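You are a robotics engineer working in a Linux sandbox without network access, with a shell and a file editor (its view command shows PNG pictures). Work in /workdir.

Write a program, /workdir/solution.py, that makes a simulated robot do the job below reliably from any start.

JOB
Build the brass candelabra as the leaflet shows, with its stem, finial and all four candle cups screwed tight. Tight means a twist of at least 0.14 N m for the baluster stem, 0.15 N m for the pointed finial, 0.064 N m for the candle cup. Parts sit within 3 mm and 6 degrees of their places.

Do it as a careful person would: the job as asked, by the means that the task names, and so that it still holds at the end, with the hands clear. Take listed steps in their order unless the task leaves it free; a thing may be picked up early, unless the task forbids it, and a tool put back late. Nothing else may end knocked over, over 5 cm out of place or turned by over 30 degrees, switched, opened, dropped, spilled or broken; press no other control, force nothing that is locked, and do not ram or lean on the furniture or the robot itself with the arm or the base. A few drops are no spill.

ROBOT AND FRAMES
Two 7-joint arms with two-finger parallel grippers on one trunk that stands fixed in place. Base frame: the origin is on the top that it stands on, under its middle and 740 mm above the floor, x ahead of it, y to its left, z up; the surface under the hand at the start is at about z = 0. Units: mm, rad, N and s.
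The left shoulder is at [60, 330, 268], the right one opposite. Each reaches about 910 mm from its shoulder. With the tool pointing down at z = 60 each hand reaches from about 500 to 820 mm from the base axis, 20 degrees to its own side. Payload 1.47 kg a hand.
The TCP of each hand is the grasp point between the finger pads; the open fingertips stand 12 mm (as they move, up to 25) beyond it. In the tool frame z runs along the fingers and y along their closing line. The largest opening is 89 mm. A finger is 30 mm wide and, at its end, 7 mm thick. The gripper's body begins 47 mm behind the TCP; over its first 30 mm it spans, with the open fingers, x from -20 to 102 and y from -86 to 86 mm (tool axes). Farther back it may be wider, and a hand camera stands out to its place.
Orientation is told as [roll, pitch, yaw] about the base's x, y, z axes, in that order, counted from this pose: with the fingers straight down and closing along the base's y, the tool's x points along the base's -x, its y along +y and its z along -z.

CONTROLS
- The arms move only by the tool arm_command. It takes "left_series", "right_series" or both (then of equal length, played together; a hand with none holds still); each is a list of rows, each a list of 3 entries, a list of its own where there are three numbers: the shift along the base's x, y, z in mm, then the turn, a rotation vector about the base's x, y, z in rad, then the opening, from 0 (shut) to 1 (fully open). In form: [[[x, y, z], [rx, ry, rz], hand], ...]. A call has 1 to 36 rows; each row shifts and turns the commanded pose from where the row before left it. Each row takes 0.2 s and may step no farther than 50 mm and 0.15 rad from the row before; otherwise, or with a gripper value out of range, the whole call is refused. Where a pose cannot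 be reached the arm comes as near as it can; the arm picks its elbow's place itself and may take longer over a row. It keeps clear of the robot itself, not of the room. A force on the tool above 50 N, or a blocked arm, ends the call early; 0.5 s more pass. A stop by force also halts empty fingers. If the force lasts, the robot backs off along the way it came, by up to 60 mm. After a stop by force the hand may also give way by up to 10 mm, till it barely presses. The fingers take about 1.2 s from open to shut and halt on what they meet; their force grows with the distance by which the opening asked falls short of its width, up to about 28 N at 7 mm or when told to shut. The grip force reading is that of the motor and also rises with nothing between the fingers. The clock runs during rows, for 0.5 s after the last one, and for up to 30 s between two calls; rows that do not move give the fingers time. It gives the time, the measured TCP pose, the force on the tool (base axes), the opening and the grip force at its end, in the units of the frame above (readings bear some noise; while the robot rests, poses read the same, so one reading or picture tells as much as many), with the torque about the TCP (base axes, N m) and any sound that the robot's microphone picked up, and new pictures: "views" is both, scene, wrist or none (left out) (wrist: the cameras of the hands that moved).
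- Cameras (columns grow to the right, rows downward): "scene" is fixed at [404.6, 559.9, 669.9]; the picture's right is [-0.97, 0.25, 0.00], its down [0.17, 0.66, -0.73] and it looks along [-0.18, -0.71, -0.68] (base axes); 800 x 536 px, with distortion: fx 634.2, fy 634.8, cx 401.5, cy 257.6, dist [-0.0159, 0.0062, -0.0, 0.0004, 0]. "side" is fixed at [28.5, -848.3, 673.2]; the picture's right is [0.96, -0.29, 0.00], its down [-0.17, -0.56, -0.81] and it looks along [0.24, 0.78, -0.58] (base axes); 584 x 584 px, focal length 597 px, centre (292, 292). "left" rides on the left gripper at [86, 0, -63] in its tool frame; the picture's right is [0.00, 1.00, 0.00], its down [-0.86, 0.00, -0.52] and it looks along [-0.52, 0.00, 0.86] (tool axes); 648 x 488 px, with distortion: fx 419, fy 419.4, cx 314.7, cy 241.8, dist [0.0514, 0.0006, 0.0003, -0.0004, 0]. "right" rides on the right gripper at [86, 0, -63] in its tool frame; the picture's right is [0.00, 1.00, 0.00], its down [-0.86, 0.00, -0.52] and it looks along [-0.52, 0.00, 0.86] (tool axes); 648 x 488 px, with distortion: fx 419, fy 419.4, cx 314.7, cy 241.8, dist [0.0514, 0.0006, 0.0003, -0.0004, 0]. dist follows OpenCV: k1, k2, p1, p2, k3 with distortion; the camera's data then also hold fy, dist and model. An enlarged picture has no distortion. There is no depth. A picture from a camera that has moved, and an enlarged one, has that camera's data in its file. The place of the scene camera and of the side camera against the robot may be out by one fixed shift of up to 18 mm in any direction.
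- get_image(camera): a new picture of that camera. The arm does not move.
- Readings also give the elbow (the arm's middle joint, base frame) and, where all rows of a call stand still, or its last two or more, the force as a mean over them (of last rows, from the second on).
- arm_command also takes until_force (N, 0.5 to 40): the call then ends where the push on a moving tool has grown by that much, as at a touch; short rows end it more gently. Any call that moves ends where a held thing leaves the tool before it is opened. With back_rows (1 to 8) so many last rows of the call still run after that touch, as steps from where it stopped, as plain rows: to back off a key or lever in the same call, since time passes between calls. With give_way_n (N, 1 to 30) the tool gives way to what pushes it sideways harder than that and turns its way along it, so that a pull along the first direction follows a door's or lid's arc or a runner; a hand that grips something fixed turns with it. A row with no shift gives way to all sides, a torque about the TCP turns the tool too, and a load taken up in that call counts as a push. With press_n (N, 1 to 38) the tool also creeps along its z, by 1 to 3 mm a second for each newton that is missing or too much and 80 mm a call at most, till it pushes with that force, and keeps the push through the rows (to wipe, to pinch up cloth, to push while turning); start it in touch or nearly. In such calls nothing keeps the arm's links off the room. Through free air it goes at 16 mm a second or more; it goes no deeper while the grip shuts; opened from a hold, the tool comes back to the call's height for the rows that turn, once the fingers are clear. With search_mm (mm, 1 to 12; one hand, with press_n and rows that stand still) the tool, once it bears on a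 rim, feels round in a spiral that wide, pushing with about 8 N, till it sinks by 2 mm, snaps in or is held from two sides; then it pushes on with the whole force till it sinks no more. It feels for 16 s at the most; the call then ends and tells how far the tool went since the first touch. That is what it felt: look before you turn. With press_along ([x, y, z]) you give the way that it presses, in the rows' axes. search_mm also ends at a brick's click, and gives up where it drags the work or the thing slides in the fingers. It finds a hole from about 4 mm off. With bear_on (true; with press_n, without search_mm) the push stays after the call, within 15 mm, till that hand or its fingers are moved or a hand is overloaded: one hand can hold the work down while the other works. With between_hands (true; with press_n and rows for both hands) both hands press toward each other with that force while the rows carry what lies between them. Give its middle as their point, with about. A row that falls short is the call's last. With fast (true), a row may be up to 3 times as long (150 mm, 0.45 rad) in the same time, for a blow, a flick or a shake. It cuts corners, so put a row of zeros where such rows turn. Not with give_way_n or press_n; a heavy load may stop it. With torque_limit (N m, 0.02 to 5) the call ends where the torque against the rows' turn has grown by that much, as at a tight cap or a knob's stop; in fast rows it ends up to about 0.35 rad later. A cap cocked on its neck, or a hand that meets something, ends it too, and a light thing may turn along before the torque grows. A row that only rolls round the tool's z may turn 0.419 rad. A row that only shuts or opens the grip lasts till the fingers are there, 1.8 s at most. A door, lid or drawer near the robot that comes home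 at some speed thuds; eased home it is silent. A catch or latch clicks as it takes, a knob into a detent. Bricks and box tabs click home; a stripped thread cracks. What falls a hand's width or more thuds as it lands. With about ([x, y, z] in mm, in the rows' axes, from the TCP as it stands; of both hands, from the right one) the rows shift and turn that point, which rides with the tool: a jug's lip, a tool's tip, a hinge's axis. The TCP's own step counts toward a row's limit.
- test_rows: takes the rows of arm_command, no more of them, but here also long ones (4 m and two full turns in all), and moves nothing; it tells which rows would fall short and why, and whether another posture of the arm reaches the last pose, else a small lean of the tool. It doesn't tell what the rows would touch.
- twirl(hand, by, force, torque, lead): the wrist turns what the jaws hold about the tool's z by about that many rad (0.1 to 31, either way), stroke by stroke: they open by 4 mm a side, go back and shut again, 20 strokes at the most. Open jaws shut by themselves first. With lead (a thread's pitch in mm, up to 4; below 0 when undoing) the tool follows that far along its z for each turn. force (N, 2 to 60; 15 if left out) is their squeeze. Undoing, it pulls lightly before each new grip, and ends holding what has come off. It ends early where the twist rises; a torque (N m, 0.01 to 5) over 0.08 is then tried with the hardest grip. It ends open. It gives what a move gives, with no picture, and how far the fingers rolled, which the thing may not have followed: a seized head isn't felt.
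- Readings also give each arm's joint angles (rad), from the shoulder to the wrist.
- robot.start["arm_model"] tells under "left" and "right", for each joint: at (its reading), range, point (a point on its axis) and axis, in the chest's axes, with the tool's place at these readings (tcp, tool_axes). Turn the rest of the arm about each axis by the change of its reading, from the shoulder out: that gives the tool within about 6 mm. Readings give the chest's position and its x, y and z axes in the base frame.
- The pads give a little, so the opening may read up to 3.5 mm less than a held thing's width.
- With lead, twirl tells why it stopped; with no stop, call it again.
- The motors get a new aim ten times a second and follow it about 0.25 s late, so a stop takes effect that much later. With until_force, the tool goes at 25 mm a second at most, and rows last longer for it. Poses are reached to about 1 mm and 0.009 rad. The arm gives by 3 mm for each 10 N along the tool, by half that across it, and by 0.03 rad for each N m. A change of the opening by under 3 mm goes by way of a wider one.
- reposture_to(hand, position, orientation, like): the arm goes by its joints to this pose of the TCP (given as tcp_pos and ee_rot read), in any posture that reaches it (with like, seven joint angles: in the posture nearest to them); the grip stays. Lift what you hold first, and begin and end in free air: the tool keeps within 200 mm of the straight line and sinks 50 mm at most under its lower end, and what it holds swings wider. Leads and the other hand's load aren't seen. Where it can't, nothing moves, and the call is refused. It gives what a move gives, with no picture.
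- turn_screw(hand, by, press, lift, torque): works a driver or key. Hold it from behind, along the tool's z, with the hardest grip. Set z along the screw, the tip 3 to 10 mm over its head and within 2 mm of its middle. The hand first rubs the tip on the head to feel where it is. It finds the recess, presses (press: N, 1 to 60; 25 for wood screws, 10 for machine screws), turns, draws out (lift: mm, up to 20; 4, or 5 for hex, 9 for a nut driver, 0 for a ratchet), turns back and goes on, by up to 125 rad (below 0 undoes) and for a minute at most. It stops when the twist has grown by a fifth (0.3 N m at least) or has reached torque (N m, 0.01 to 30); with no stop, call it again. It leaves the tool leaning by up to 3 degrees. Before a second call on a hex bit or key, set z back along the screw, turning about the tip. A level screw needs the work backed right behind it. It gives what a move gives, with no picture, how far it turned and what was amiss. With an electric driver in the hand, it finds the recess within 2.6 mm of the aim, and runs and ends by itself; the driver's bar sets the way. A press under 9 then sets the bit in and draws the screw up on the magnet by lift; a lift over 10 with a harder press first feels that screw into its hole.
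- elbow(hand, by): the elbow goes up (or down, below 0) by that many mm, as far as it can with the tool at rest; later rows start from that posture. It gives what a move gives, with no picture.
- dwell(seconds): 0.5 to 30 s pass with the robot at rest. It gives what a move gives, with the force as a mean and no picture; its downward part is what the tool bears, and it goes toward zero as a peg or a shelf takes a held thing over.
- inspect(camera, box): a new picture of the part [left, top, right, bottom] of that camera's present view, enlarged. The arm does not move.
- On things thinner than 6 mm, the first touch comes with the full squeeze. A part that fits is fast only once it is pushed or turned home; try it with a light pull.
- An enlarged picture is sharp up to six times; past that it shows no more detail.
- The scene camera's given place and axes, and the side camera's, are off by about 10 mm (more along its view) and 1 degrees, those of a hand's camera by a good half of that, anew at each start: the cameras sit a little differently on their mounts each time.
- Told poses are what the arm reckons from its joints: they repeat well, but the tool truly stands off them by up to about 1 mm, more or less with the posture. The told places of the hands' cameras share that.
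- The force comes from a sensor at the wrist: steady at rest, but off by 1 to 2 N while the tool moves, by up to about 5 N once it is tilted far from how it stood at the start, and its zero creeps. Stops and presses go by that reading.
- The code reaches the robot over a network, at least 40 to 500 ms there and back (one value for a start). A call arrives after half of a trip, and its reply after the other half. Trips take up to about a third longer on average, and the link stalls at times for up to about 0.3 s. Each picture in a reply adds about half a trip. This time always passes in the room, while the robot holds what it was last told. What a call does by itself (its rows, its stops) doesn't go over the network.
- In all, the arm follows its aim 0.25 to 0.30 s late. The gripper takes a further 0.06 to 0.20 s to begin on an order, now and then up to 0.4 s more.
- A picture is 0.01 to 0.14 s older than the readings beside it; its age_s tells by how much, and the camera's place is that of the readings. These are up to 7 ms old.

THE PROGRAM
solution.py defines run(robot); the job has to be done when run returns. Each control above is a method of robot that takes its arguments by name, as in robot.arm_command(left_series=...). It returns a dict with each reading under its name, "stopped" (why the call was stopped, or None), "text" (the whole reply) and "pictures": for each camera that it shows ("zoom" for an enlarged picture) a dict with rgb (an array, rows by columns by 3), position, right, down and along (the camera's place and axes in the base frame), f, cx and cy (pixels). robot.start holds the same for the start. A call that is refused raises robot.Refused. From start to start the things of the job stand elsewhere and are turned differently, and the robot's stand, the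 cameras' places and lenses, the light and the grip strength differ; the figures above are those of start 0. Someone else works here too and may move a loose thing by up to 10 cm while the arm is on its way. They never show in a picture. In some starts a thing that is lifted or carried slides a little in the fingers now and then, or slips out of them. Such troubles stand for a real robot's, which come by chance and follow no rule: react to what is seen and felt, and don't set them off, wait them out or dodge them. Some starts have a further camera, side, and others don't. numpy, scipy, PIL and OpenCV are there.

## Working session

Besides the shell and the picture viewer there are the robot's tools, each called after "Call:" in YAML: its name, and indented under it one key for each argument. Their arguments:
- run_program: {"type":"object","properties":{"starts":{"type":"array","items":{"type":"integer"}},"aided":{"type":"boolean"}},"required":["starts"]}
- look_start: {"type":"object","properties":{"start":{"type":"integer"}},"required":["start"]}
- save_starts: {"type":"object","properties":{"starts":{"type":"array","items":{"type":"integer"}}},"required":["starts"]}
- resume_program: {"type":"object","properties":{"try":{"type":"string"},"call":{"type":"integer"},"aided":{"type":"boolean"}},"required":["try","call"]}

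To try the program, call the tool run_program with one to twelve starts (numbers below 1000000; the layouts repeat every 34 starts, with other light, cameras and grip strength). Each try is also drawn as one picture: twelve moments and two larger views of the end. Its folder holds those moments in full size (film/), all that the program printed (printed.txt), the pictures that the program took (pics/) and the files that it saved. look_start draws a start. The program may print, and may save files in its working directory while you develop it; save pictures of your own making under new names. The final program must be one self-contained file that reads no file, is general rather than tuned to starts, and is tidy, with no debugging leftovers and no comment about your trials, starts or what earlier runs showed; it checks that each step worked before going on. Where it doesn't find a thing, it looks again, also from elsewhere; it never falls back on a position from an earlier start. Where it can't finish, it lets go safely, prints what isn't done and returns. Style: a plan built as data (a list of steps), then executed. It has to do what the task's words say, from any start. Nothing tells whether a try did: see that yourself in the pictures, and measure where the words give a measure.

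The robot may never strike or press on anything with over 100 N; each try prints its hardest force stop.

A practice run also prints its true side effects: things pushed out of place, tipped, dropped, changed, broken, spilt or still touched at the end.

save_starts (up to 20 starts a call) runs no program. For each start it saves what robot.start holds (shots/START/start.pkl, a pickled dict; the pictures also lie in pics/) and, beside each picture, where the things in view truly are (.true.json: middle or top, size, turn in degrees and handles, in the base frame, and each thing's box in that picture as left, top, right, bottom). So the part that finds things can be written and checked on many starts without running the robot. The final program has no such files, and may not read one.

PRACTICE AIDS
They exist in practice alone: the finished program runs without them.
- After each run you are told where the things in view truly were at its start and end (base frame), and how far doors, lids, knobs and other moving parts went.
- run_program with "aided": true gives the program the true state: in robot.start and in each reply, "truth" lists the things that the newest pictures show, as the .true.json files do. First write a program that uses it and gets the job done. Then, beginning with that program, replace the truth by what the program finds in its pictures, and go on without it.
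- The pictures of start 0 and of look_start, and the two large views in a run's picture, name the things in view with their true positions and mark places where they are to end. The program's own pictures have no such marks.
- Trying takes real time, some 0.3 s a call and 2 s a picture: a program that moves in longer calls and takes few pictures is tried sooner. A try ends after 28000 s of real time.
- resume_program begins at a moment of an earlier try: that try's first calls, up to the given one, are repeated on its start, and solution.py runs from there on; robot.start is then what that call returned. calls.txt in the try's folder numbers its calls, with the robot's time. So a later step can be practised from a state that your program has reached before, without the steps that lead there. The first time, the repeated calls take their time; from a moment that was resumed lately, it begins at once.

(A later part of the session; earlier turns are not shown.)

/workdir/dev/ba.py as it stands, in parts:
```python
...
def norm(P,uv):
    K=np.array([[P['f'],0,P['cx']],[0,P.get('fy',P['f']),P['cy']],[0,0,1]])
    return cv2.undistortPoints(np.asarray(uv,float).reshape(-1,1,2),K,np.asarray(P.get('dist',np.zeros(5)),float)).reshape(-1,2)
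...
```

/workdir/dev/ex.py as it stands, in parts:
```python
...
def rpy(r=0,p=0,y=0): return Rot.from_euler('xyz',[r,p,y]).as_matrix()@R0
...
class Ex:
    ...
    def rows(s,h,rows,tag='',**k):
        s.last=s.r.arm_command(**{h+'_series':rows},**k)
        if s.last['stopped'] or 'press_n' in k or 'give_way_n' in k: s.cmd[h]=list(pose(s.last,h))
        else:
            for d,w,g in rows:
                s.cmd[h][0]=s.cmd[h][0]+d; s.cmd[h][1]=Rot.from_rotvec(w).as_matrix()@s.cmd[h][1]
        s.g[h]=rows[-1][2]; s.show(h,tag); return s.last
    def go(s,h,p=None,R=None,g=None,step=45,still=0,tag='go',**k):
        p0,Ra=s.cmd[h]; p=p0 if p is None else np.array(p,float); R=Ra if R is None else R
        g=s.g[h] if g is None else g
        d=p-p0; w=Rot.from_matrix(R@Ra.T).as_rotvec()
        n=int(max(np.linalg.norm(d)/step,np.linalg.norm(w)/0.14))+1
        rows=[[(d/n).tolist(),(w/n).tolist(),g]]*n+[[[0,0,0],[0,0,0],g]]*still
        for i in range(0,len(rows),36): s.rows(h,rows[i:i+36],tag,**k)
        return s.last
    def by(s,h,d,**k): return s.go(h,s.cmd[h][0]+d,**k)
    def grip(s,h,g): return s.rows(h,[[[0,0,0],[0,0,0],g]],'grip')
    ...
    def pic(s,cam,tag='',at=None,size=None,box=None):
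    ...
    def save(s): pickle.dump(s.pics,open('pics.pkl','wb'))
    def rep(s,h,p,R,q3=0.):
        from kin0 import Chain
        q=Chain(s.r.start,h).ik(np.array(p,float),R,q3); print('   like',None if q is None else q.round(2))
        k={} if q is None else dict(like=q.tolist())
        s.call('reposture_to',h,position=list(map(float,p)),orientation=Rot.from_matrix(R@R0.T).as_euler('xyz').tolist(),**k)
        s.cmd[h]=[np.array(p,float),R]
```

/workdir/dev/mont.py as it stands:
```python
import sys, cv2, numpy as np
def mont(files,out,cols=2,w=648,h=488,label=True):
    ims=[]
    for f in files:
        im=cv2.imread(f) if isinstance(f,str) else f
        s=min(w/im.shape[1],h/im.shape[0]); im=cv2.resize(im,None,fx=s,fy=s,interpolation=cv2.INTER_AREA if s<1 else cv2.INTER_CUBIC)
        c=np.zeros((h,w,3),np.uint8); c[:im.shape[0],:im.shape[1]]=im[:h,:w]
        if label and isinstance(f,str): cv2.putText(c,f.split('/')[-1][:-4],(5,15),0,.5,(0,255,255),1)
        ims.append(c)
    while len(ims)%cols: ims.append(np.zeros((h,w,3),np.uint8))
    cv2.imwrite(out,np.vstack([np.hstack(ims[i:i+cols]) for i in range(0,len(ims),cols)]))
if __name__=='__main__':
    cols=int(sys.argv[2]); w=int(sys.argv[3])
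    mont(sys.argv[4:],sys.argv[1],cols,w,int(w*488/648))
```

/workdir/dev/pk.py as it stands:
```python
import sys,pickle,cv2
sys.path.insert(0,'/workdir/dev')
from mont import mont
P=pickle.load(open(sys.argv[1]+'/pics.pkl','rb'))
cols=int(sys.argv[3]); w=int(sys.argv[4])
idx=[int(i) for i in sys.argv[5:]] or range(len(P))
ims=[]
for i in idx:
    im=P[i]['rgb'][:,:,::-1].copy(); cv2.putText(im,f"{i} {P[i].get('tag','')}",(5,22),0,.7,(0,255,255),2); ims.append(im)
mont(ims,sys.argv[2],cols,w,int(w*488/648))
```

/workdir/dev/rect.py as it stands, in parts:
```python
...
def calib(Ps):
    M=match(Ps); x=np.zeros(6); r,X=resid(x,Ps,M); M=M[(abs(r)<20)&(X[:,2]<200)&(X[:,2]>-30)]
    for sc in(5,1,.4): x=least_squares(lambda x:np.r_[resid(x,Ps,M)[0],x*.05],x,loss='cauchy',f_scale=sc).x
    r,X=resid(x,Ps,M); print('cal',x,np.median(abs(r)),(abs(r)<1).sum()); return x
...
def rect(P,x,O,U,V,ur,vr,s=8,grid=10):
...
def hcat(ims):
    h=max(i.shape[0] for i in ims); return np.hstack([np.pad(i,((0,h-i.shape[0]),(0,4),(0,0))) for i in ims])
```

```bash
cd /workdir/dev; sed -n 14,22p ../runs/007_start12/printed.txt | cut -c1-150 | head -0; python3 -c "
from rect import *
P=pickle.load(open('../runs/007_start6/pics.pkl','rb')); x=calib(P[:5])
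print([(i,q['tag']) for i,q in enumerate(P)])
def O(p,z): return np.array(p['state']['left_tcp_pos'])-[0,0,z]
a=rect(P[5],x,O(P[5],55),[1,0,0],[0,0,1],(-22,22),(-5,75),11,5)
b=rect(P[11],x,O(P[11],44),[1,0,0],[0,0,1],(-70,45),(-10,70),11,5)
cv2.imwrite('../view/a.png',hcat([a,b]))
a=rect(P[9],x,O(P[9],0),[1,0,0],[0,0,1],(-130,130),(-40,260),2.5,20)
b=rect(P[10],x,O(P[10],0),[1,0,0],[0,0,1],(-130,130),(-40,260),2.5,20)
c=rect(P[7],x,O(P[7],20),[1,0,0],[0,0,1],(-35,35),(-10,25),10,5)
cv2.imwrite('../view/b.png',hcat([a,b,c]))
"; cd ..; python3 dev/pk.py runs/007_start12 view/c.png 3 400
```

```text
cal [ 4.812  6.177 -6.975  0.555 -9.262 -6.991] 0.4981503197657598 169
[(0, 'cal'), (1, 'cal'), (2, 'cal'), (3, 'cal'), (4, 'cal'), (5, 'finial'), (6, 'finial'), (7, 'pan'), (8, 'pan'), (9, 'hand'), (10, 'hand'), (11, 'arm'), (12, 'arm')]
```

View /workdir/view/a.png

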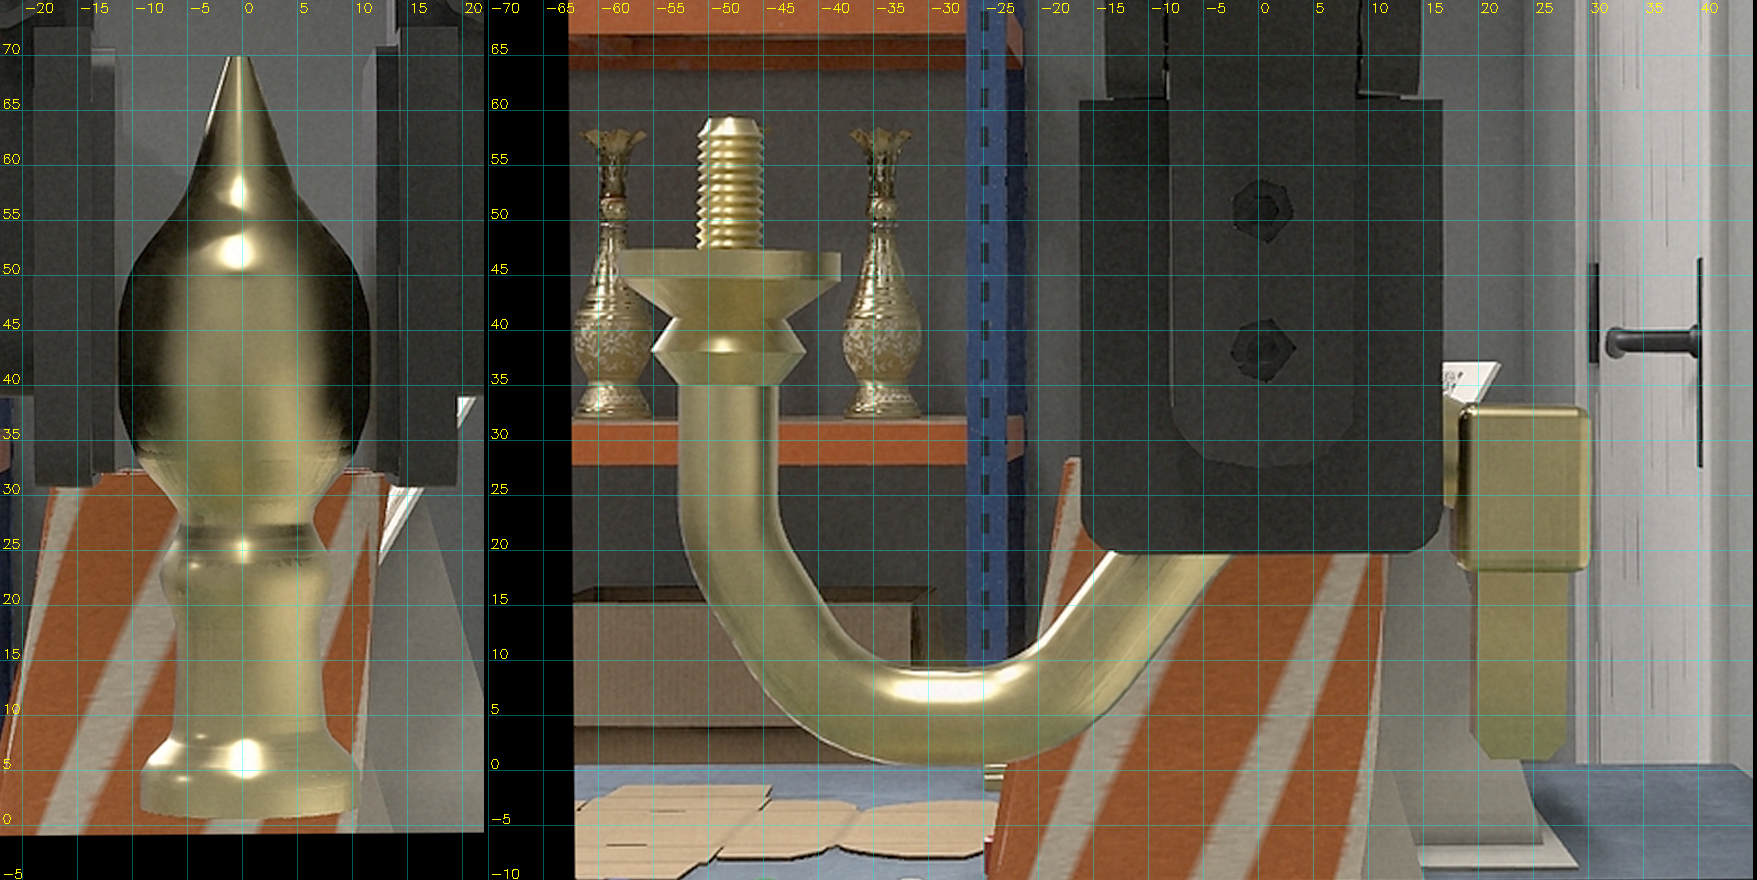

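View /workdir/view/b.png

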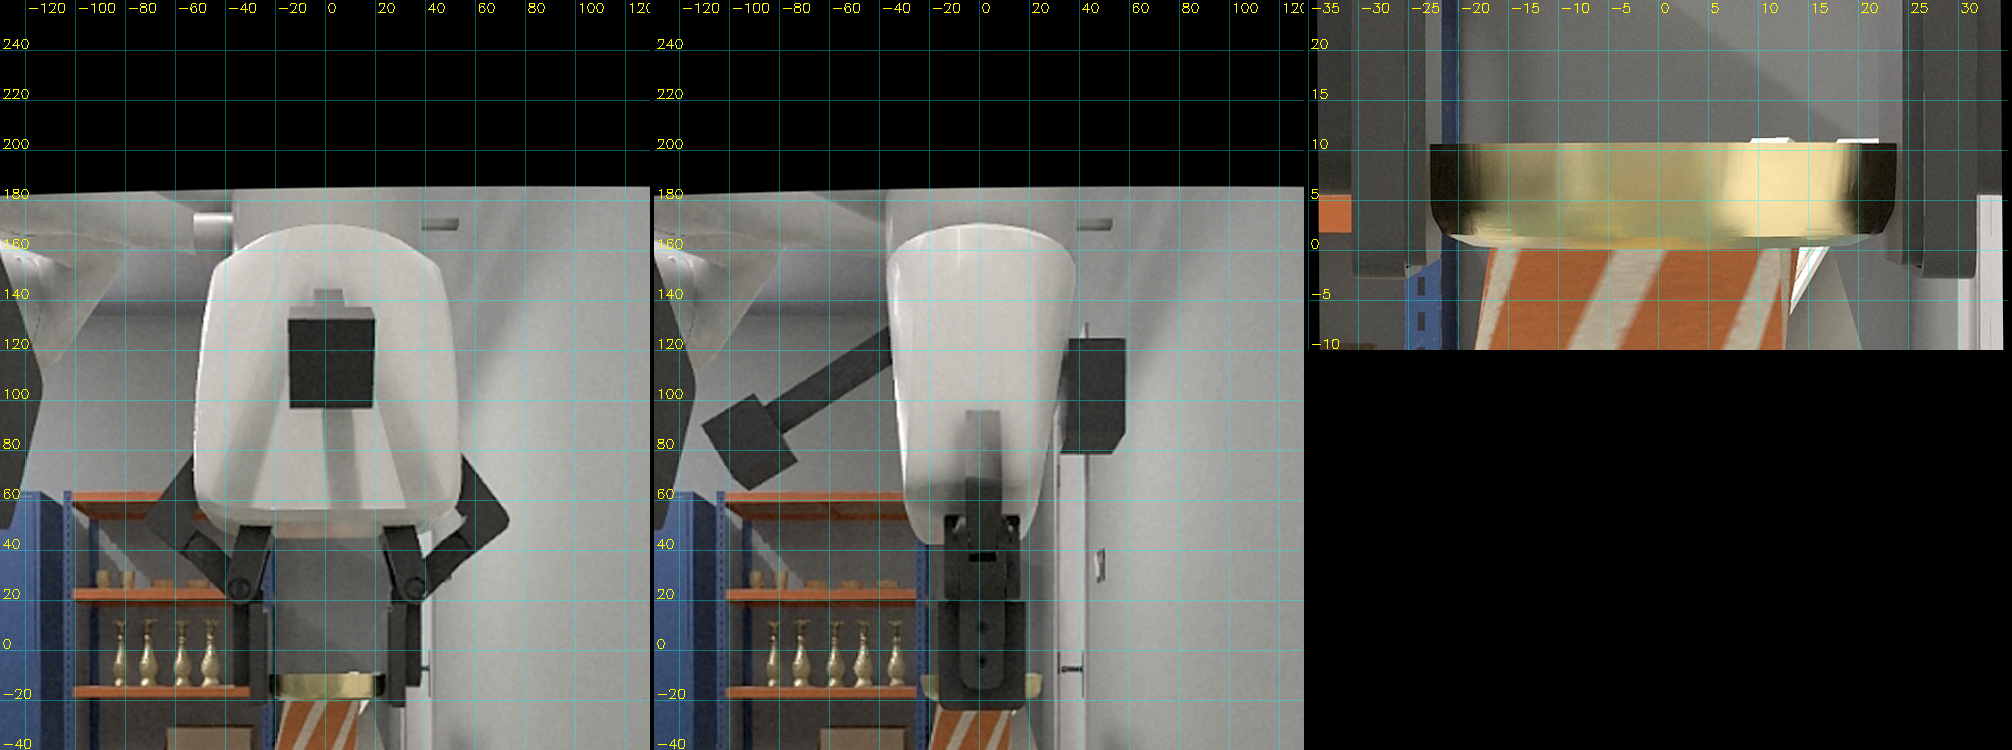

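View /workdir/view/c.png

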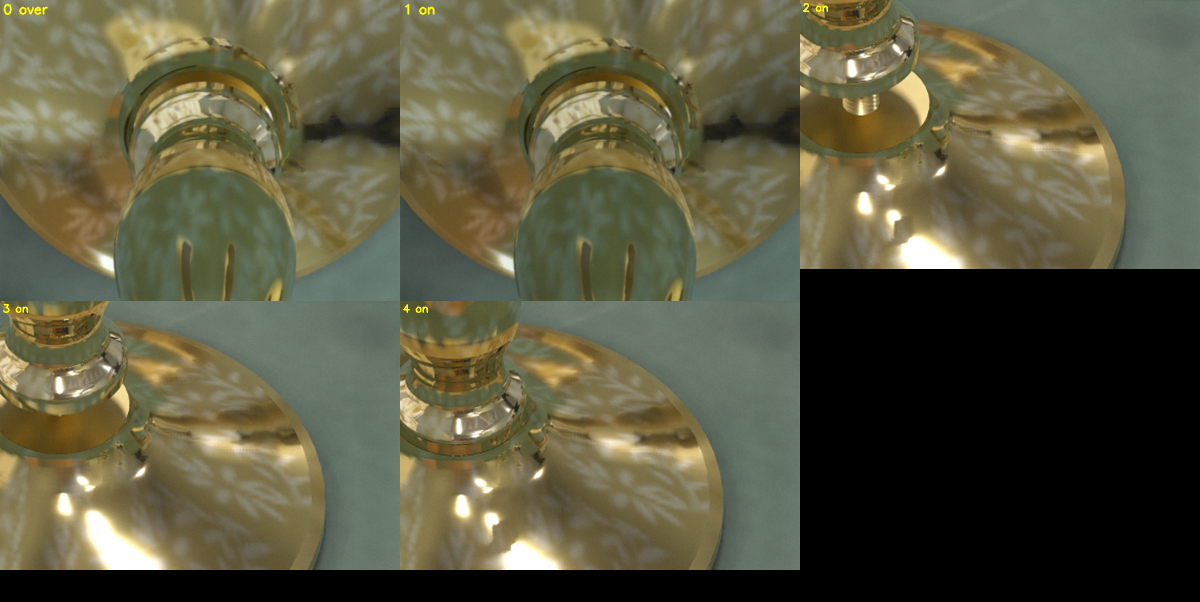

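```bash
cd /workdir; cat > solution.py <<'EOF'
import sys; sys.path.insert(0,'/workdir/dev')
from ex import *
Z=[0,0,0]
def run(robot):
    e=Ex(robot); L='left'; Rr='right'
    T=robot.start['truth']
    def near(n,xy,T=T): return min([t for t in T if n in t['name'] and t['tilt']<3] or [dict(centre=[0,0,0],yaw=0,tilt=-1)],key=lambda t:np.linalg.norm(np.array(t['centre'][:2])-xy))
    def truth(n,at,size=80):
        e.pic('scene',n,at,size); t=e.pics[-1]['truth']; c=[a for a in t if n in a['name']]
        t=min(c,key=lambda a:np.linalg.norm(np.array(a['centre'])-at)) if c else None; print('   TRUTH',t,flush=True); return t
    def az(p): return np.arctan2(p[1]-330,p[0]-60)
    def pick(xy,z,w,yaw=None):
        e.rep(L,[*xy,290],rpy(0,0,az(xy)+1 if yaw is None else yaw)); e.go(L,[*xy,z+30],g=w); e.go(L,[*xy,z],step=15,still=1); e.grip(L,0); e.go(L,[*xy,z+20],step=10); e.go(L,[*xy,290])
    def seat(xy,z,yaw,press=6):
        e.rep(L,[*xy,290],rpy(0,0,yaw)); e.go(L,[*xy,z+5],step=25,still=2)
        e.go(L,[*xy,z-20],step=2.5,until_force=3,tag='down')
        e.rows(L,[[Z,Z,0]]*4,'press',press_n=press)
    def screw(name,xy,zc,w,pitch,lim):
        n=13
        fwd=[[[0,0,-pitch*.41/6.283],[0,0,-.41],0]]*n
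        for k in range(16):
            y0=e.last['left_ee_rot'][2]
            r=e.rows(L,fwd,'fwd',torque_limit=lim)
            if k%2==0 or r['stopped']: truth(name,[*xy,zc])
            if r['stopped']: break
            e.rows(L,[[Z,Z,w]]+[[Z,[0,0,.41],w]]*n+[[Z,Z,0]],'back')
        for lim2 in (lim,lim):
            e.rows(L,[[Z,Z,w]]+[[Z,[0,0,.3],w]]*2+[[Z,Z,0]],'back')
            for k in range(6):
                r=e.rows(L,[[Z,[0,0,-.04],0]]*2,'fine')
                if abs(r['left_wrist_torque'][2])>lim2: break
        truth(name,[*xy,zc]); e.grip(L,w+.1); e.go(L,[*xy,290])
    try:
        e.rep(Rr,[300,-600,300],rpy(0,0,1))
        s=near('stem',[0,0])['centre'][:2]; f=np.array(near('foot',[0,0])['centre'][:2]); print(s,f)
        pick(s,102,.6); 
        if e.last['left_finger_gap']<20: return
        seat(f,102+48,az(f)-.35); truth('stem',[*f,60]); screw('stem',f,60,.38,1.25,.2)
        f=np.array(truth('foot',[*f,30])['centre'][:2])
        h=near('hub',[0,0]); pick(h['centre'][:2],26,.9); seat(f,195,az(f)+1); t=truth('hub',[*f,160])
        if e.last['left_tcp_pos'][2]>185: e.rows(L,[[Z,Z,0]]*4,'search',press_n=8,search_mm=4); t=truth('hub',[*f,160])
        e.go(L,[*e.cmd[L][0][:2],160],step=3,until_force=4,tag='down'); e.grip(L,.85); e.go(L,[*f,290]); t=truth('hub',[*f,160])
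        pick(near('finial',[0,0])['centre'][:2],55,.6); seat(f,224,az(f)-.35); truth('finial',[*f,190]); screw('finial',f,190,.36,1.,.2)
        t=truth('hub',[*f,160]); a=np.radians(t['yaw']); a+=np.pi/2*np.round((az(f)+1-a)/(np.pi/2)); u=np.array([np.cos(a),np.sin(a)])
        t=near('scroll',[400,100]); b=np.radians(t['yaw']); pick(np.array(t['centre'][:2])-14*np.array([np.cos(b),np.sin(b)]),42,.45,b+np.pi)
        seat(f+43*u,42+158,a+np.pi); truth('scroll',[*(f+50*u),170],120)
        if e.last['left_tcp_pos'][2]>195: e.rows(L,[[Z,Z,0]]*4,'search',press_n=8,search_mm=4)
        e.grip(L,.3); e.by(L,[0,0,100]); t=truth('scroll',[*(f+50*u),170],120)
        b=np.radians(t['yaw']); c=np.array(t['centre'][:2])+34*np.array([np.cos(b),np.sin(b)])
        pick(near('pan',[300,0])['centre'][:2],38,.8); seat(c,199.3+22,a+np.pi); truth('pan',[*c,190])
        if e.last['left_tcp_pos'][2]>215: e.rows(L,[[Z,Z,0]]*4,'search',press_n=6,search_mm=4)
        e.grip(L,.8); e.by(L,[0,0,70]); t=truth('pan',[*c,190])
        pick(near('cup',[450,-50])['centre'][:2],44,.6); seat(c,199.3+44,az(c)-.35); truth('cup',[*c,200]); screw('cup',c,200,.41,1.,.1)
    finally: e.save()
EOF
```

```text
(no output)
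```

Call:
run_program:
  starts: [12,13,46,47]
  aided: true

```text
start 12: the program ran to its end; ended at 461 s after 198 calls; force stops 0; side effects: none; picture: runs/008_start12/film.png
truly, at the start (base frame, mm): candelabra foot middle [306.0, 62.0, 24.0], turned -70.0 degrees; arm hub middle [430.0, -122.0, 9.0], turned -123.0 degrees; scroll arm middle [258.0, 266.0, 36.0], turned 154.0 degrees; drip pan middle [251.0, -158.0, 21.0], turned -89.0 degrees; scroll arm middle [156.0, 86.0, 28.0], turned 16.0 degrees; drip pan middle [252.0, -238.0, 21.0], turned -89.0 degrees; scroll arm middle [160.0, 172.0, 28.0], turned 114.0 degrees; drip pan middle [331.0, -156.0, 21.0], turned -89.0 degrees; scroll arm middle [204.0, -14.0, 28.0], turned -89.0 degrees; drip pan middle [332.0, -236.0, 21.0], turned -89.0 degrees; baluster stem middle [437.0, 7.0, 68.0], turned 20.0 degrees; pointed finial middle [196.0, -103.0, 34.0], turned 92.0 degrees; candle cup middle [31.0, -198.0, 21.0], turned 136.0 degrees; candle cup middle [361.0, -313.0, 21.0], turned -159.0 degrees; candle cup middle [435.0, -212.0, 21.0], turned 173.0 degrees; candle cup middle [336.0, -83.0, 21.0], turned -154.0 degrees
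truly, at the end (base frame, mm): candelabra foot middle [306.0, 63.0, 24.0], turned -105.0 degrees; arm hub middle [424.0, -34.0, 9.0], turned -122.0 degrees; scroll arm middle [368.0, -66.0, 8.0], turned 120.0 degrees; drip pan middle [250.0, -158.0, 21.0], turned -89.0 degrees; scroll arm middle [156.0, 86.0, 28.0], turned 16.0 degrees; drip pan middle [252.0, -238.0, 21.0], turned -89.0 degrees; scroll arm middle [160.0, 172.0, 28.0], turned 114.0 degrees; drip pan middle [264.0, -52.0, 5.0], turned 67.0 degrees; scroll arm middle [204.0, -14.0, 28.0], turned -89.0 degrees; drip pan middle [332.0, -236.0, 21.0], turned -89.0 degrees; baluster stem middle [306.0, 63.0, 102.0], turned -98.0 degrees; pointed finial middle [306.0, 63.0, 191.0], turned 39.0 degrees; candle cup middle [31.0, -198.0, 21.0], turned 136.0 degrees; candle cup middle [361.0, -313.0, 21.0], turned -159.0 degrees; candle cup middle [435.0, -212.0, 21.0], turned 173.0 degrees; candle cup middle [367.0, 55.0, 23.0], turned -124.0 degrees
 0.674, 1.196, 2.651] stop=None []
[747] fine t=445.8 p=[350.7, -37.1, 191.6] r=[-0.002, 0.0, -0.971] F=[-0.6, -0.3, -0.6] T=[0.05, -0.08, 0.0] gap=0.0 gf=19.1 q=[2.309, 0.6, -1.607, 2.07, 0.656, 1.185, 2.583] stop=None []
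[749] fine t=446.8 p=[350.6, -37.1, 191.6] r=[-0.002, 0.0, -1.047] F=[-0.2, -0.1, -0.9] T=[0.0, -0.02, 0.0] gap=0.0 gf=18.8 q=[2.311, 0.581, -1.6, 2.072, 0.639, 1.176, 2.519] stop=None []
[750] fine t=447.9 p=[351.1, -37.1, 191.7] r=[-0.002, 0.0, -1.129] F=[-0.3, 0.1, -0.8] T=[-0.02, -0.04, 0.0] gap=0.0 gf=19.2 q=[2.311, 0.564, -1.595, 2.073, 0.621, 1.164, 2.449] stop=None []
[753] back t=451.0 p=[351.1, -37.1, 191.9] r=[0.0, -0.001, -0.529] F=[-0.9, 0.0, -1.0] T=[0.0, -0.13, 0.0] gap=0.0 gf=18.9 q=[2.297, 0.71, -1.642, 2.058, 0.754, 1.25, 2.957] stop=None []
[755] fine t=452.1 p=[351.2, -36.9, 191.0] r=[0.0, -0.002, -0.607] F=[-0.2, -0.2, -0.5] T=[0.03, -0.03, 0.0] gap=0.0 gf=19.1 q=[2.299, 0.695, -1.635, 2.061, 0.742, 1.237, 2.889] stop=None []
[756] fine t=453.2 p=[351.2, -36.8, 191.4] r=[0.0, -0.002, -0.691] F=[-0.1, 0.0, -0.9] T=[0.01, -0.02, -0.01] gap=0.0 gf=19.1 q=[2.3, 0.675, -1.63, 2.063, 0.724, 1.227, 2.815] stop=None []
[758] fine t=454.3 p=[351.3, -36.9, 191.5] r=[0.0, -0.002, -0.768] F=[-0.6, -0.2, -0.5] T=[0.02, -0.09, 0.0] gap=0.0 gf=19.2 q=[2.302, 0.658, -1.625, 2.065, 0.709, 1.216, 2.749] stop=None []
[759] fine t=455.4 p=[351.2, -36.4, 191.6] r=[0.0, -0.002, -0.847] F=[-0.3, -0.2, -0.6] T=[0.03, -0.04, 0.0] gap=0.0 gf=19.5 q=[2.307, 0.641, -1.621, 2.068, 0.693, 1.204, 2.681] stop=None []
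[760] fine t=456.5 p=[351.3, -36.9, 191.7] r=[0.0, -0.002, -0.927] F=[-0.6, 0.1, -0.7] T=[-0.03, -0.09, 0.0] gap=0.0 gf=18.7 q=[2.307, 0.621, -1.614, 2.07, 0.677, 1.192, 2.613] stop=None []
[761] fine t=457.6 p=[351.1, -36.4, 191.5] r=[0.002, -0.002, -1.011] F=[-0.4, 0.1, -0.8] T=[-0.02, -0.05, 0.0] gap=0.0 gf=18.3 q=[2.311, 0.604, -1.609, 2.073, 0.658, 1.182, 2.541] stop=None []
  pic 30 scene cup [327, 182, 392, 231]
   TRUTH {'name': 'candle cup', 'centre': [367.0, 55.0, 23.0], 'size': [29.0, 29.0, 41.0], 'yaw': -124.0, 'tilt': 29, 'foot_top_z': [-3.0, 48.0]}
[765] grip t=459.5 p=[351.2, -36.6, 191.6] r=[0.002, -0.002, -1.011] F=[-0.5, 0.0, -0.7] T=[0.0, -0.08, 0.0] gap=45.5 gf=0.0 q=[2.311, 0.604, -1.609, 2.073, 0.66, 1.182, 2.541] stop=None []
[767] go t=460.8 p=[350.8, -37.0, 282.6] r=[0.002, -0.003, -1.011] F=[-0.8, -0.1, -0.3] T=[0.01, -0.1, 0.0] gap=45.5 gf=0.0 q=[2.381, 0.557, -1.773, 1.894, 0.553, 1.396, 2.601] stop=None []

start 13: the program ran to its end; ended at 307 s after 153 calls; force stops 0; side effects: none; picture: runs/008_start13/film.png
truly, at the start (base frame, mm): candelabra foot middle [332.0, 80.0, 24.0], turned -89.0 degrees; arm hub middle [482.0, 79.0, 9.0], turned -74.0 degrees; scroll arm middle [354.0, -102.0, 28.0], turned -180.0 degrees; drip pan middle [245.0, -206.0, 21.0], turned -85.0 degrees; scroll arm middle [195.0, 89.0, 28.0], turned 71.0 degrees; drip pan middle [252.0, -286.0, 21.0], turned -85.0 degrees; scroll arm middle [152.0, 238.0, 28.0], turned -25.0 degrees; drip pan middle [324.0, -199.0, 21.0], turned -85.0 degrees; scroll arm middle [343.0, 315.0, 28.0], turned -10.0 degrees; drip pan middle [331.0, -278.0, 21.0], turned -85.0 degrees; baluster stem middle [501.0, 159.0, 68.0], turned -105.0 degrees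; pointed finial middle [329.0, -53.0, 34.0], turned 130.0 degrees; candle cup middle [134.0, -217.0, 21.0], turned -22.0 degrees; candle cup middle [231.0, -105.0, 21.0], turned 44.0 degrees; candle cup middle [472.0, -314.0, 21.0], turned -133.0 degrees; candle cup middle [455.0, -136.0, 21.0], turned 117.0 degrees
truly, at the end (base frame, mm): candelabra foot middle [332.0, 81.0, 24.0], turned -97.0 degrees; arm hub middle [332.0, 81.0, 148.0], turned -88.0 degrees; scroll arm middle [354.0, -132.0, 8.0], turned 175.0 degrees; drip pan middle [245.0, -206.0, 21.0], turned -85.0 degrees; scroll arm middle [390.0, 83.0, 167.0], turned 2.0 degrees; drip pan middle [252.0, -286.0, 21.0], turned -85.0 degrees; scroll arm middle [152.0, 238.0, 28.0], turned -25.0 degrees; drip pan middle [424.0, 84.0, 189.0], turned 105.0 degrees; scroll arm middle [343.0, 315.0, 28.0], turned -10.0 degrees; drip pan middle [331.0, -279.0, 21.0], turned -85.0 degrees; baluster stem middle [332.0, 81.0, 102.0], turned 150.0 degrees; pointed finial middle [332.0, 81.0, 191.0], turned 46.0 degrees; candle cup middle [134.0, -217.0, 21.0], turned -22.0 degrees; candle cup middle [231.0, -105.0, 21.0], turned 44.0 degrees; candle cup middle [472.0, -314.0, 21.0], turned -133.0 degrees; candle cup middle [424.0, 85.0, 206.0], turned 55.0 degrees
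8, 1.079, 2.773] stop=None []
[593] fwd t=289.3 p=[424.3, 83.9, 224.3] r=[0.0, 0.0, 0.007] F=[0.1, 0.4, -0.2] T=[0.0, 0.06, -0.02] gap=27.2 gf=22.1 q=[0.545, -0.093, 0.049, 2.155, 0.005, 1.08, -2.545] stop=None []
  pic 22 scene cup [268, 197, 352, 260]
   TRUTH {'name': 'candle cup', 'centre': [424.0, 84.0, 207.0], 'size': [29.0, 29.0, 41.0], 'yaw': -139.0, 'tilt': 1, 'foot_top_z': [186.0, 228.0]}
[602] back t=294.3 p=[424.7, 83.9, 224.6] r=[0.0, -0.002, -0.944] F=[0.5, 0.2, 0.3] T=[-0.03, 0.02, 0.01] gap=27.5 gf=21.7 q=[0.281, -0.098, 0.302, 2.155, 0.035, 1.079, 2.765] stop=None []
[609] fwd t=296.7 p=[423.9, 83.3, 223.8] r=[0.004, 0.002, 2.208] F=[1.4, 0.7, -0.2] T=[-0.02, 0.0, -0.03] gap=27.2 gf=21.3 q=[0.405, -0.094, 0.183, 2.157, 0.023, 1.077, -0.356] stop=stopped in row 9 (left hand): the torque grew by the amount asked; the commanded pose is now the measured one ['stopped in row 9 (left hand): the torque grew by the amount asked; the commanded pose is now the measured one']
  pic 23 scene cup [268, 197, 352, 260]
   TRUTH {'name': 'candle cup', 'centre': [424.0, 83.0, 207.0], 'size': [29.0, 29.0, 41.0], 'yaw': 56.0, 'tilt': 2, 'foot_top_z': [186.0, 228.0]}
[616] back t=299.8 p=[424.1, 83.2, 223.8] r=[0.005, 0.002, 2.809] F=[0.5, -0.1, 0.0] T=[-0.01, 0.08, 0.0] gap=26.8 gf=21.9 q=[0.377, -0.096, 0.211, 2.159, 0.028, 1.075, 0.239] stop=None []
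[619] fine t=300.8 p=[423.6, 83.1, 224.0] r=[0.01, 0.004, 2.73] F=[-0.3, -1.9, 0.3] T=[-0.13, 0.06, 0.2] gap=27.2 gf=21.5 q=[0.379, -0.099, 0.206, 2.162, 0.033, 1.07, 0.157] stop=None []
[625] back t=303.6 p=[423.6, 83.4, 223.7] r=[0.002, -0.002, -2.962] F=[0.4, 0.4, 0.1] T=[0.0, 0.04, 0.01] gap=26.8 gf=22.0 q=[0.351, -0.096, 0.236, 2.159, 0.03, 1.077, 0.752] stop=None []
[631] fine t=304.7 p=[423.8, 83.0, 223.8] r=[0.007, -0.004, -3.032] F=[-1.2, -1.8, 0.3] T=[-0.09, 0.07, 0.2] gap=27.2 gf=21.5 q=[0.354, -0.096, 0.232, 2.159, 0.033, 1.075, 0.679] stop=None []
  pic 24 scene cup [268, 197, 352, 260]
   TRUTH {'name': 'candle cup', 'centre': [425.0, 83.0, 206.0], 'size': [29.0, 29.0, 41.0], 'yaw': 53.0, 'tilt': 2, 'foot_top_z': [185.0, 227.0]}
[637] grip t=306.1 p=[423.9, 83.3, 223.7] r=[0.007, 0.005, -3.04] F=[0.1, 0.0, 0.1] T=[-0.01, 0.02, -0.01] gap=45.2 gf=0.0 q=[0.354, -0.101, 0.234, 2.166, 0.028, 1.065, 0.674] stop=None []
[638] go t=307.1 p=[423.4, 84.5, 289.7] r=[0.007, 0.007, -3.04] F=[0.0, 0.2, 0.0] T=[-0.03, 0.0, -0.01] gap=45.2 gf=0.1 q=[0.349, -0.147, 0.229, 2.021, 0.037, 1.253, 0.665] stop=None []

start 46: the program ran to its end; ended at 324 s after 148 calls; force stops 0; side effects: none; picture: runs/008_start46/film.png
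truly, at the start (base frame, mm): candelabra foot middle [306.0, 62.0, 24.0], turned -70.0 degrees; arm hub middle [430.0, -123.0, 9.0], turned -123.0 degrees; scroll arm middle [258.0, 266.0, 36.0], turned 154.0 degrees; drip pan middle [250.0, -158.0, 21.0], turned -89.0 degrees; scroll arm middle [157.0, 86.0, 28.0], turned 16.0 degrees; drip pan middle [252.0, -238.0, 21.0], turned -89.0 degrees; scroll arm middle [160.0, 171.0, 28.0], turned 114.0 degrees; drip pan middle [330.0, -156.0, 21.0], turned -89.0 degrees; scroll arm middle [204.0, -14.0, 28.0], turned -89.0 degrees; drip pan middle [332.0, -236.0, 21.0], turned -89.0 degrees; baluster stem middle [437.0, 7.0, 68.0], turned 20.0 degrees; pointed finial middle [196.0, -103.0, 34.0], turned 92.0 degrees; candle cup middle [31.0, -198.0, 21.0], turned 136.0 degrees; candle cup middle [361.0, -313.0, 21.0], turned -159.0 degrees; candle cup middle [435.0, -212.0, 21.0], turned 173.0 degrees; candle cup middle [336.0, -83.0, 21.0], turned -154.0 degrees
truly, at the end (base frame, mm): candelabra foot middle [305.0, 63.0, 24.0], turned -86.0 degrees; arm hub middle [305.0, 63.0, 148.0], turned -115.0 degrees; scroll arm middle [357.0, 39.0, 167.0], turned -25.0 degrees; drip pan middle [250.0, -158.0, 21.0], turned -89.0 degrees; scroll arm middle [157.0, 86.0, 28.0], turned 16.0 degrees; drip pan middle [252.0, -238.0, 21.0], turned -89.0 degrees; scroll arm middle [160.0, 171.0, 28.0], turned 114.0 degrees; drip pan middle [387.0, 25.0, 189.0], turned 70.0 degrees; scroll arm middle [204.0, -14.0, 28.0], turned -89.0 degrees; drip pan middle [332.0, -236.0, 21.0], turned -89.0 degrees; baluster stem middle [305.0, 63.0, 102.0], turned -15.0 degrees; pointed finial middle [305.0, 63.0, 191.0], turned 20.0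 degrees; candle cup middle [31.0, -198.0, 21.0], turned 136.0 degrees; candle cup middle [361.0, -313.0, 21.0], turned -159.0 degrees; candle cup middle [435.0, -212.0, 21.0], turned 173.0 degrees; candle cup middle [388.0, 24.0, 206.0], turned 142.0 degrees
'foot_top_z': [186.0, 228.0]}
[615] back t=308.2 p=[387.9, 24.4, 225.8] r=[0.002, -0.003, -1.103] F=[0.8, 0.0, 0.6] T=[0.01, -0.02, 0.01] gap=27.6 gf=27.1 q=[0.365, -0.073, 0.377, 2.126, 0.03, 1.08, 2.765] stop=None []
[623] fwd t=310.7 p=[387.3, 24.2, 224.5] r=[0.0, -0.001, 2.133] F=[1.9, 0.8, 0.2] T=[0.1, -0.15, -0.09] gap=28.1 gf=26.5 q=[0.454, -0.066, 0.291, 2.122, 0.023, 1.086, -0.274] stop=stopped in row 9 (left hand): the torque grew by the amount asked; the commanded pose is now the measured one ['stopped in row 9 (left hand): the torque grew by the amount asked; the commanded pose is now the measured one']
  pic 24 scene cup [314, 221, 383, 272]
   TRUTH {'name': 'candle cup', 'centre': [387.0, 23.0, 207.0], 'size': [29.0, 29.0, 41.0], 'yaw': 155.0, 'tilt': 1, 'foot_top_z': [186.0, 228.0]}
[633] back t=313.7 p=[387.5, 23.7, 224.8] r=[0.0, 0.0, 2.737] F=[0.2, 0.1, 0.3] T=[-0.01, 0.0, 0.0] gap=28.1 gf=27.0 q=[0.433, -0.068, 0.312, 2.122, 0.023, 1.084, 0.33] stop=None []
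[637] fine t=314.8 p=[387.3, 23.1, 224.9] r=[0.002, 0.0, 2.66] F=[-0.2, -0.7, 0.4] T=[-0.03, 0.01, 0.08] gap=28.1 gf=27.1 q=[0.436, -0.068, 0.309, 2.122, 0.026, 1.084, 0.251] stop=None []
[640] fine t=316.0 p=[387.3, 23.0, 224.9] r=[0.005, 0.0, 2.583] F=[-0.4, -0.7, 0.4] T=[-0.05, -0.01, 0.1] gap=28.1 gf=26.7 q=[0.438, -0.068, 0.307, 2.122, 0.028, 1.082, 0.173] stop=None []
[643] fine t=317.2 p=[387.2, 22.9, 224.9] r=[0.007, 0.0, 2.499] F=[-0.4, -0.4, 0.5] T=[-0.06, -0.02, 0.11] gap=28.1 gf=26.6 q=[0.44, -0.068, 0.304, 2.122, 0.03, 1.082, 0.087] stop=None []
[648] back t=319.7 p=[387.5, 23.1, 224.8] r=[0.0, -0.004, 3.1] F=[0.0, 0.0, 0.4] T=[0.0, 0.0, 0.01] gap=28.1 gf=27.0 q=[0.421, -0.065, 0.325, 2.119, 0.024, 1.087, 0.691] stop=None []
[652] fine t=320.9 p=[387.3, 22.8, 225.3] r=[0.007, -0.004, 3.024] F=[-0.5, -2.4, 0.6] T=[-0.14, 0.01, 0.21] gap=28.1 gf=27.0 q=[0.421, -0.068, 0.321, 2.121, 0.033, 1.084, 0.609] stop=None []
  pic 25 scene cup [314, 221, 383, 272]
   TRUTH {'name': 'candle cup', 'centre': [388.0, 23.0, 207.0], 'size': [29.0, 29.0, 41.0], 'yaw': 141.0, 'tilt': 1, 'foot_top_z': [186.0, 228.0]}
[657] grip t=322.6 p=[387.4, 23.0, 225.3] r=[-0.002, -0.002, 3.016] F=[-0.1, -0.1, 0.4] T=[-0.01, -0.03, 0.0] gap=44.8 gf=0.1 q=[0.422, -0.065, 0.325, 2.117, 0.023, 1.089, 0.609] stop=None []
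[659] go t=323.8 p=[387.2, 23.9, 290.7] r=[-0.002, -0.002, 3.016] F=[0.1, 0.4, -0.2] T=[-0.07, 0.01, 0.01] gap=44.8 gf=0.1 q=[0.417, -0.106, 0.318, 1.972, 0.035, 1.274, 0.599] stop=None []

start 47: the program ran to its end; ended at 537 s after 216 calls; force stops 1, the hardest at 50 N; side effects: cs finial was dropped, not set down; cs cup3 was dropped, not set down; cs arm1 was dropped, not set down; picture: runs/008_start47/film.png
truly, at the start (base frame, mm): candelabra foot middle [332.0, 80.0, 24.0], turned -89.0 degrees; arm hub middle [482.0, 79.0, 9.0], turned -74.0 degrees; scroll arm middle [354.0, -102.0, 28.0], turned -180.0 degrees; drip pan middle [245.0, -206.0, 21.0], turned -85.0 degrees; scroll arm middle [195.0, 89.0, 28.0], turned 71.0 degrees; drip pan middle [252.0, -286.0, 21.0], turned -85.0 degrees; scroll arm middle [152.0, 238.0, 28.0], turned -25.0 degrees; drip pan middle [324.0, -199.0, 21.0], turned -85.0 degrees; scroll arm middle [343.0, 315.0, 28.0], turned -10.0 degrees; drip pan middle [331.0, -278.0, 21.0], turned -85.0 degrees; baluster stem middle [501.0, 159.0, 68.0], turned -105.0 degrees; pointed finial middle [329.0, -53.0, 34.0], turned 130.0 degrees; candle cup middle [134.0, -217.0, 21.0], turned -22.0 degrees; candle cup middle [231.0, -105.0, 21.0], turned 44.0 degrees; candle cup middle [472.0, -314.0, 21.0], turned -133.0 degrees; candle cup middle [455.0, -136.0, 21.0], turned 117.0 degrees
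truly, at the end (base frame, mm): candelabra foot middle [327.0, 82.0, 24.0], turned -108.0 degrees; arm hub middle [327.0, 82.0, 148.0], turned -89.0 degrees; scroll arm middle [352.0, -126.0, 8.0], turned 175.0 degrees; drip pan middle [245.0, -206.0, 21.0], turned -85.0 degrees; scroll arm middle [462.0, 172.0, 8.0], turned -158.0 degrees; drip pan middle [252.0, -286.0, 21.0], turned -85.0 degrees; scroll arm middle [152.0, 238.0, 28.0], turned -25.0 degrees; drip pan middle [412.0, 109.0, 5.0], turned 103.0 degrees; scroll arm middle [343.0, 315.0, 28.0], turned -10.0 degrees; drip pan middle [331.0, -279.0, 21.0], turned -85.0 degrees; baluster stem middle [327.0, 82.0, 102.0], turned 135.0 degrees; pointed finial middle [527.0, 69.0, 12.0], turned 5.0 degrees; candle cup middle [134.0, -217.0, 21.0], turned -22.0 degrees; candle cup middle [231.0, -105.0, 21.0], turned 44.0 degrees; candle cup middle [472.0, -314.0, 21.0], turned -133.0 degrees; candle cup middle [371.0, 134.0, 14.0], turned -138.0 degrees
ar: 1, the hardest at 50 N']
[892] fine t=524.2 p=[431.2, 156.3, 192.0] r=[0.0, 0.002, -0.67] F=[-0.8, -0.3, -0.2] T=[0.06, -0.13, -0.01] gap=0.0 gf=22.3 q=[-0.745, -0.363, 1.107, 2.302, 0.377, 1.042, 2.608] stop=None ['stops so far: 1, the hardest at 50 N']
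[895] back t=527.2 p=[431.3, 155.8, 192.0] r=[-0.002, 0.002, -0.066] F=[-0.8, -0.1, -0.1] T=[0.04, -0.12, -0.01] gap=0.0 gf=22.8 q=[-0.946, -0.567, 1.243, 2.283, 0.597, 1.14, 3.039] stop=None ['stops so far: 1, the hardest at 50 N']
[896] fine t=528.2 p=[431.0, 155.5, 191.7] r=[0.0, 0.0, -0.148] F=[-0.2, 0.3, -0.2] T=[-0.04, -0.04, -0.01] gap=0.0 gf=22.5 q=[-0.967, -0.604, 1.251, 2.279, 0.63, 1.159, 2.932] stop=None ['stops so far: 1, the hardest at 50 N']
[897] fine t=529.2 p=[431.2, 156.6, 191.8] r=[-0.002, 0.0, -0.227] F=[-0.5, 0.0, -0.2] T=[0.02, -0.08, -0.01] gap=0.0 gf=22.3 q=[-0.956, -0.585, 1.244, 2.283, 0.613, 1.148, 2.864] stop=None ['stops so far: 1, the hardest at 50 N']
[898] fine t=530.2 p=[431.1, 155.9, 191.6] r=[-0.002, 0.0, -0.306] F=[-0.4, 0.1, -0.1] T=[0.0, -0.07, -0.01] gap=0.0 gf=22.6 q=[-0.944, -0.567, 1.241, 2.283, 0.595, 1.138, 2.801] stop=None ['stops so far: 1, the hardest at 50 N']
[899] fine t=531.3 p=[431.1, 155.9, 192.1] r=[0.0, 0.0, -0.386] F=[-0.7, 0.1, -0.1] T=[0.0, -0.1, 0.0] gap=0.0 gf=22.6 q=[-0.929, -0.55, 1.232, 2.286, 0.578, 1.129, 2.735] stop=None ['stops so far: 1, the hardest at 50 N']
[900] fine t=532.4 p=[431.0, 156.1, 191.9] r=[-0.002, 0.0, -0.471] F=[-0.8, 0.0, 0.1] T=[0.0, -0.14, -0.01] gap=0.0 gf=22.4 q=[-0.916, -0.531, 1.225, 2.288, 0.56, 1.119, 2.663] stop=None ['stops so far: 1, the hardest at 50 N']
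[902] fine t=533.4 p=[431.0, 156.0, 191.9] r=[0.0, 0.0, -0.548] F=[-0.9, 0.3, -0.2] T=[-0.04, -0.14, -0.01] gap=0.0 gf=22.8 q=[-0.902, -0.515, 1.218, 2.29, 0.543, 1.11, 2.601] stop=None ['stops so far: 1, the hardest at 50 N']
  pic 33 scene cup [216, 228, 316, 303]
   TRUTH {'name': 'candle cup', 'centre': [371.0, 134.0, 14.0], 'size': [29.0, 29.0, 41.0], 'yaw': -138.0, 'tilt': 88, 'foot_top_z': [-4.0, 32.0]}
[905] grip t=535.5 p=[430.9, 155.9, 191.7] r=[0.0, 0.0, -0.548] F=[-0.8, -0.1, -0.3] T=[0.02, -0.13, -0.01] gap=45.4 gf=0.1 q=[-0.902, -0.515, 1.22, 2.29, 0.543, 1.11, 2.601] stop=None ['stops so far: 1, the hardest at 50 N']
[907] go t=536.7 p=[430.0, 157.3, 283.1] r=[0.0, -0.002, -0.546] F=[-0.8, 0.2, -0.1] T=[-0.01, -0.13, -0.01] gap=45.4 gf=0.0 q=[-0.84, -0.557, 1.037, 2.103, 0.483, 1.37, 2.613] stop=None ['stops so far: 1, the hardest at 50 N']
```

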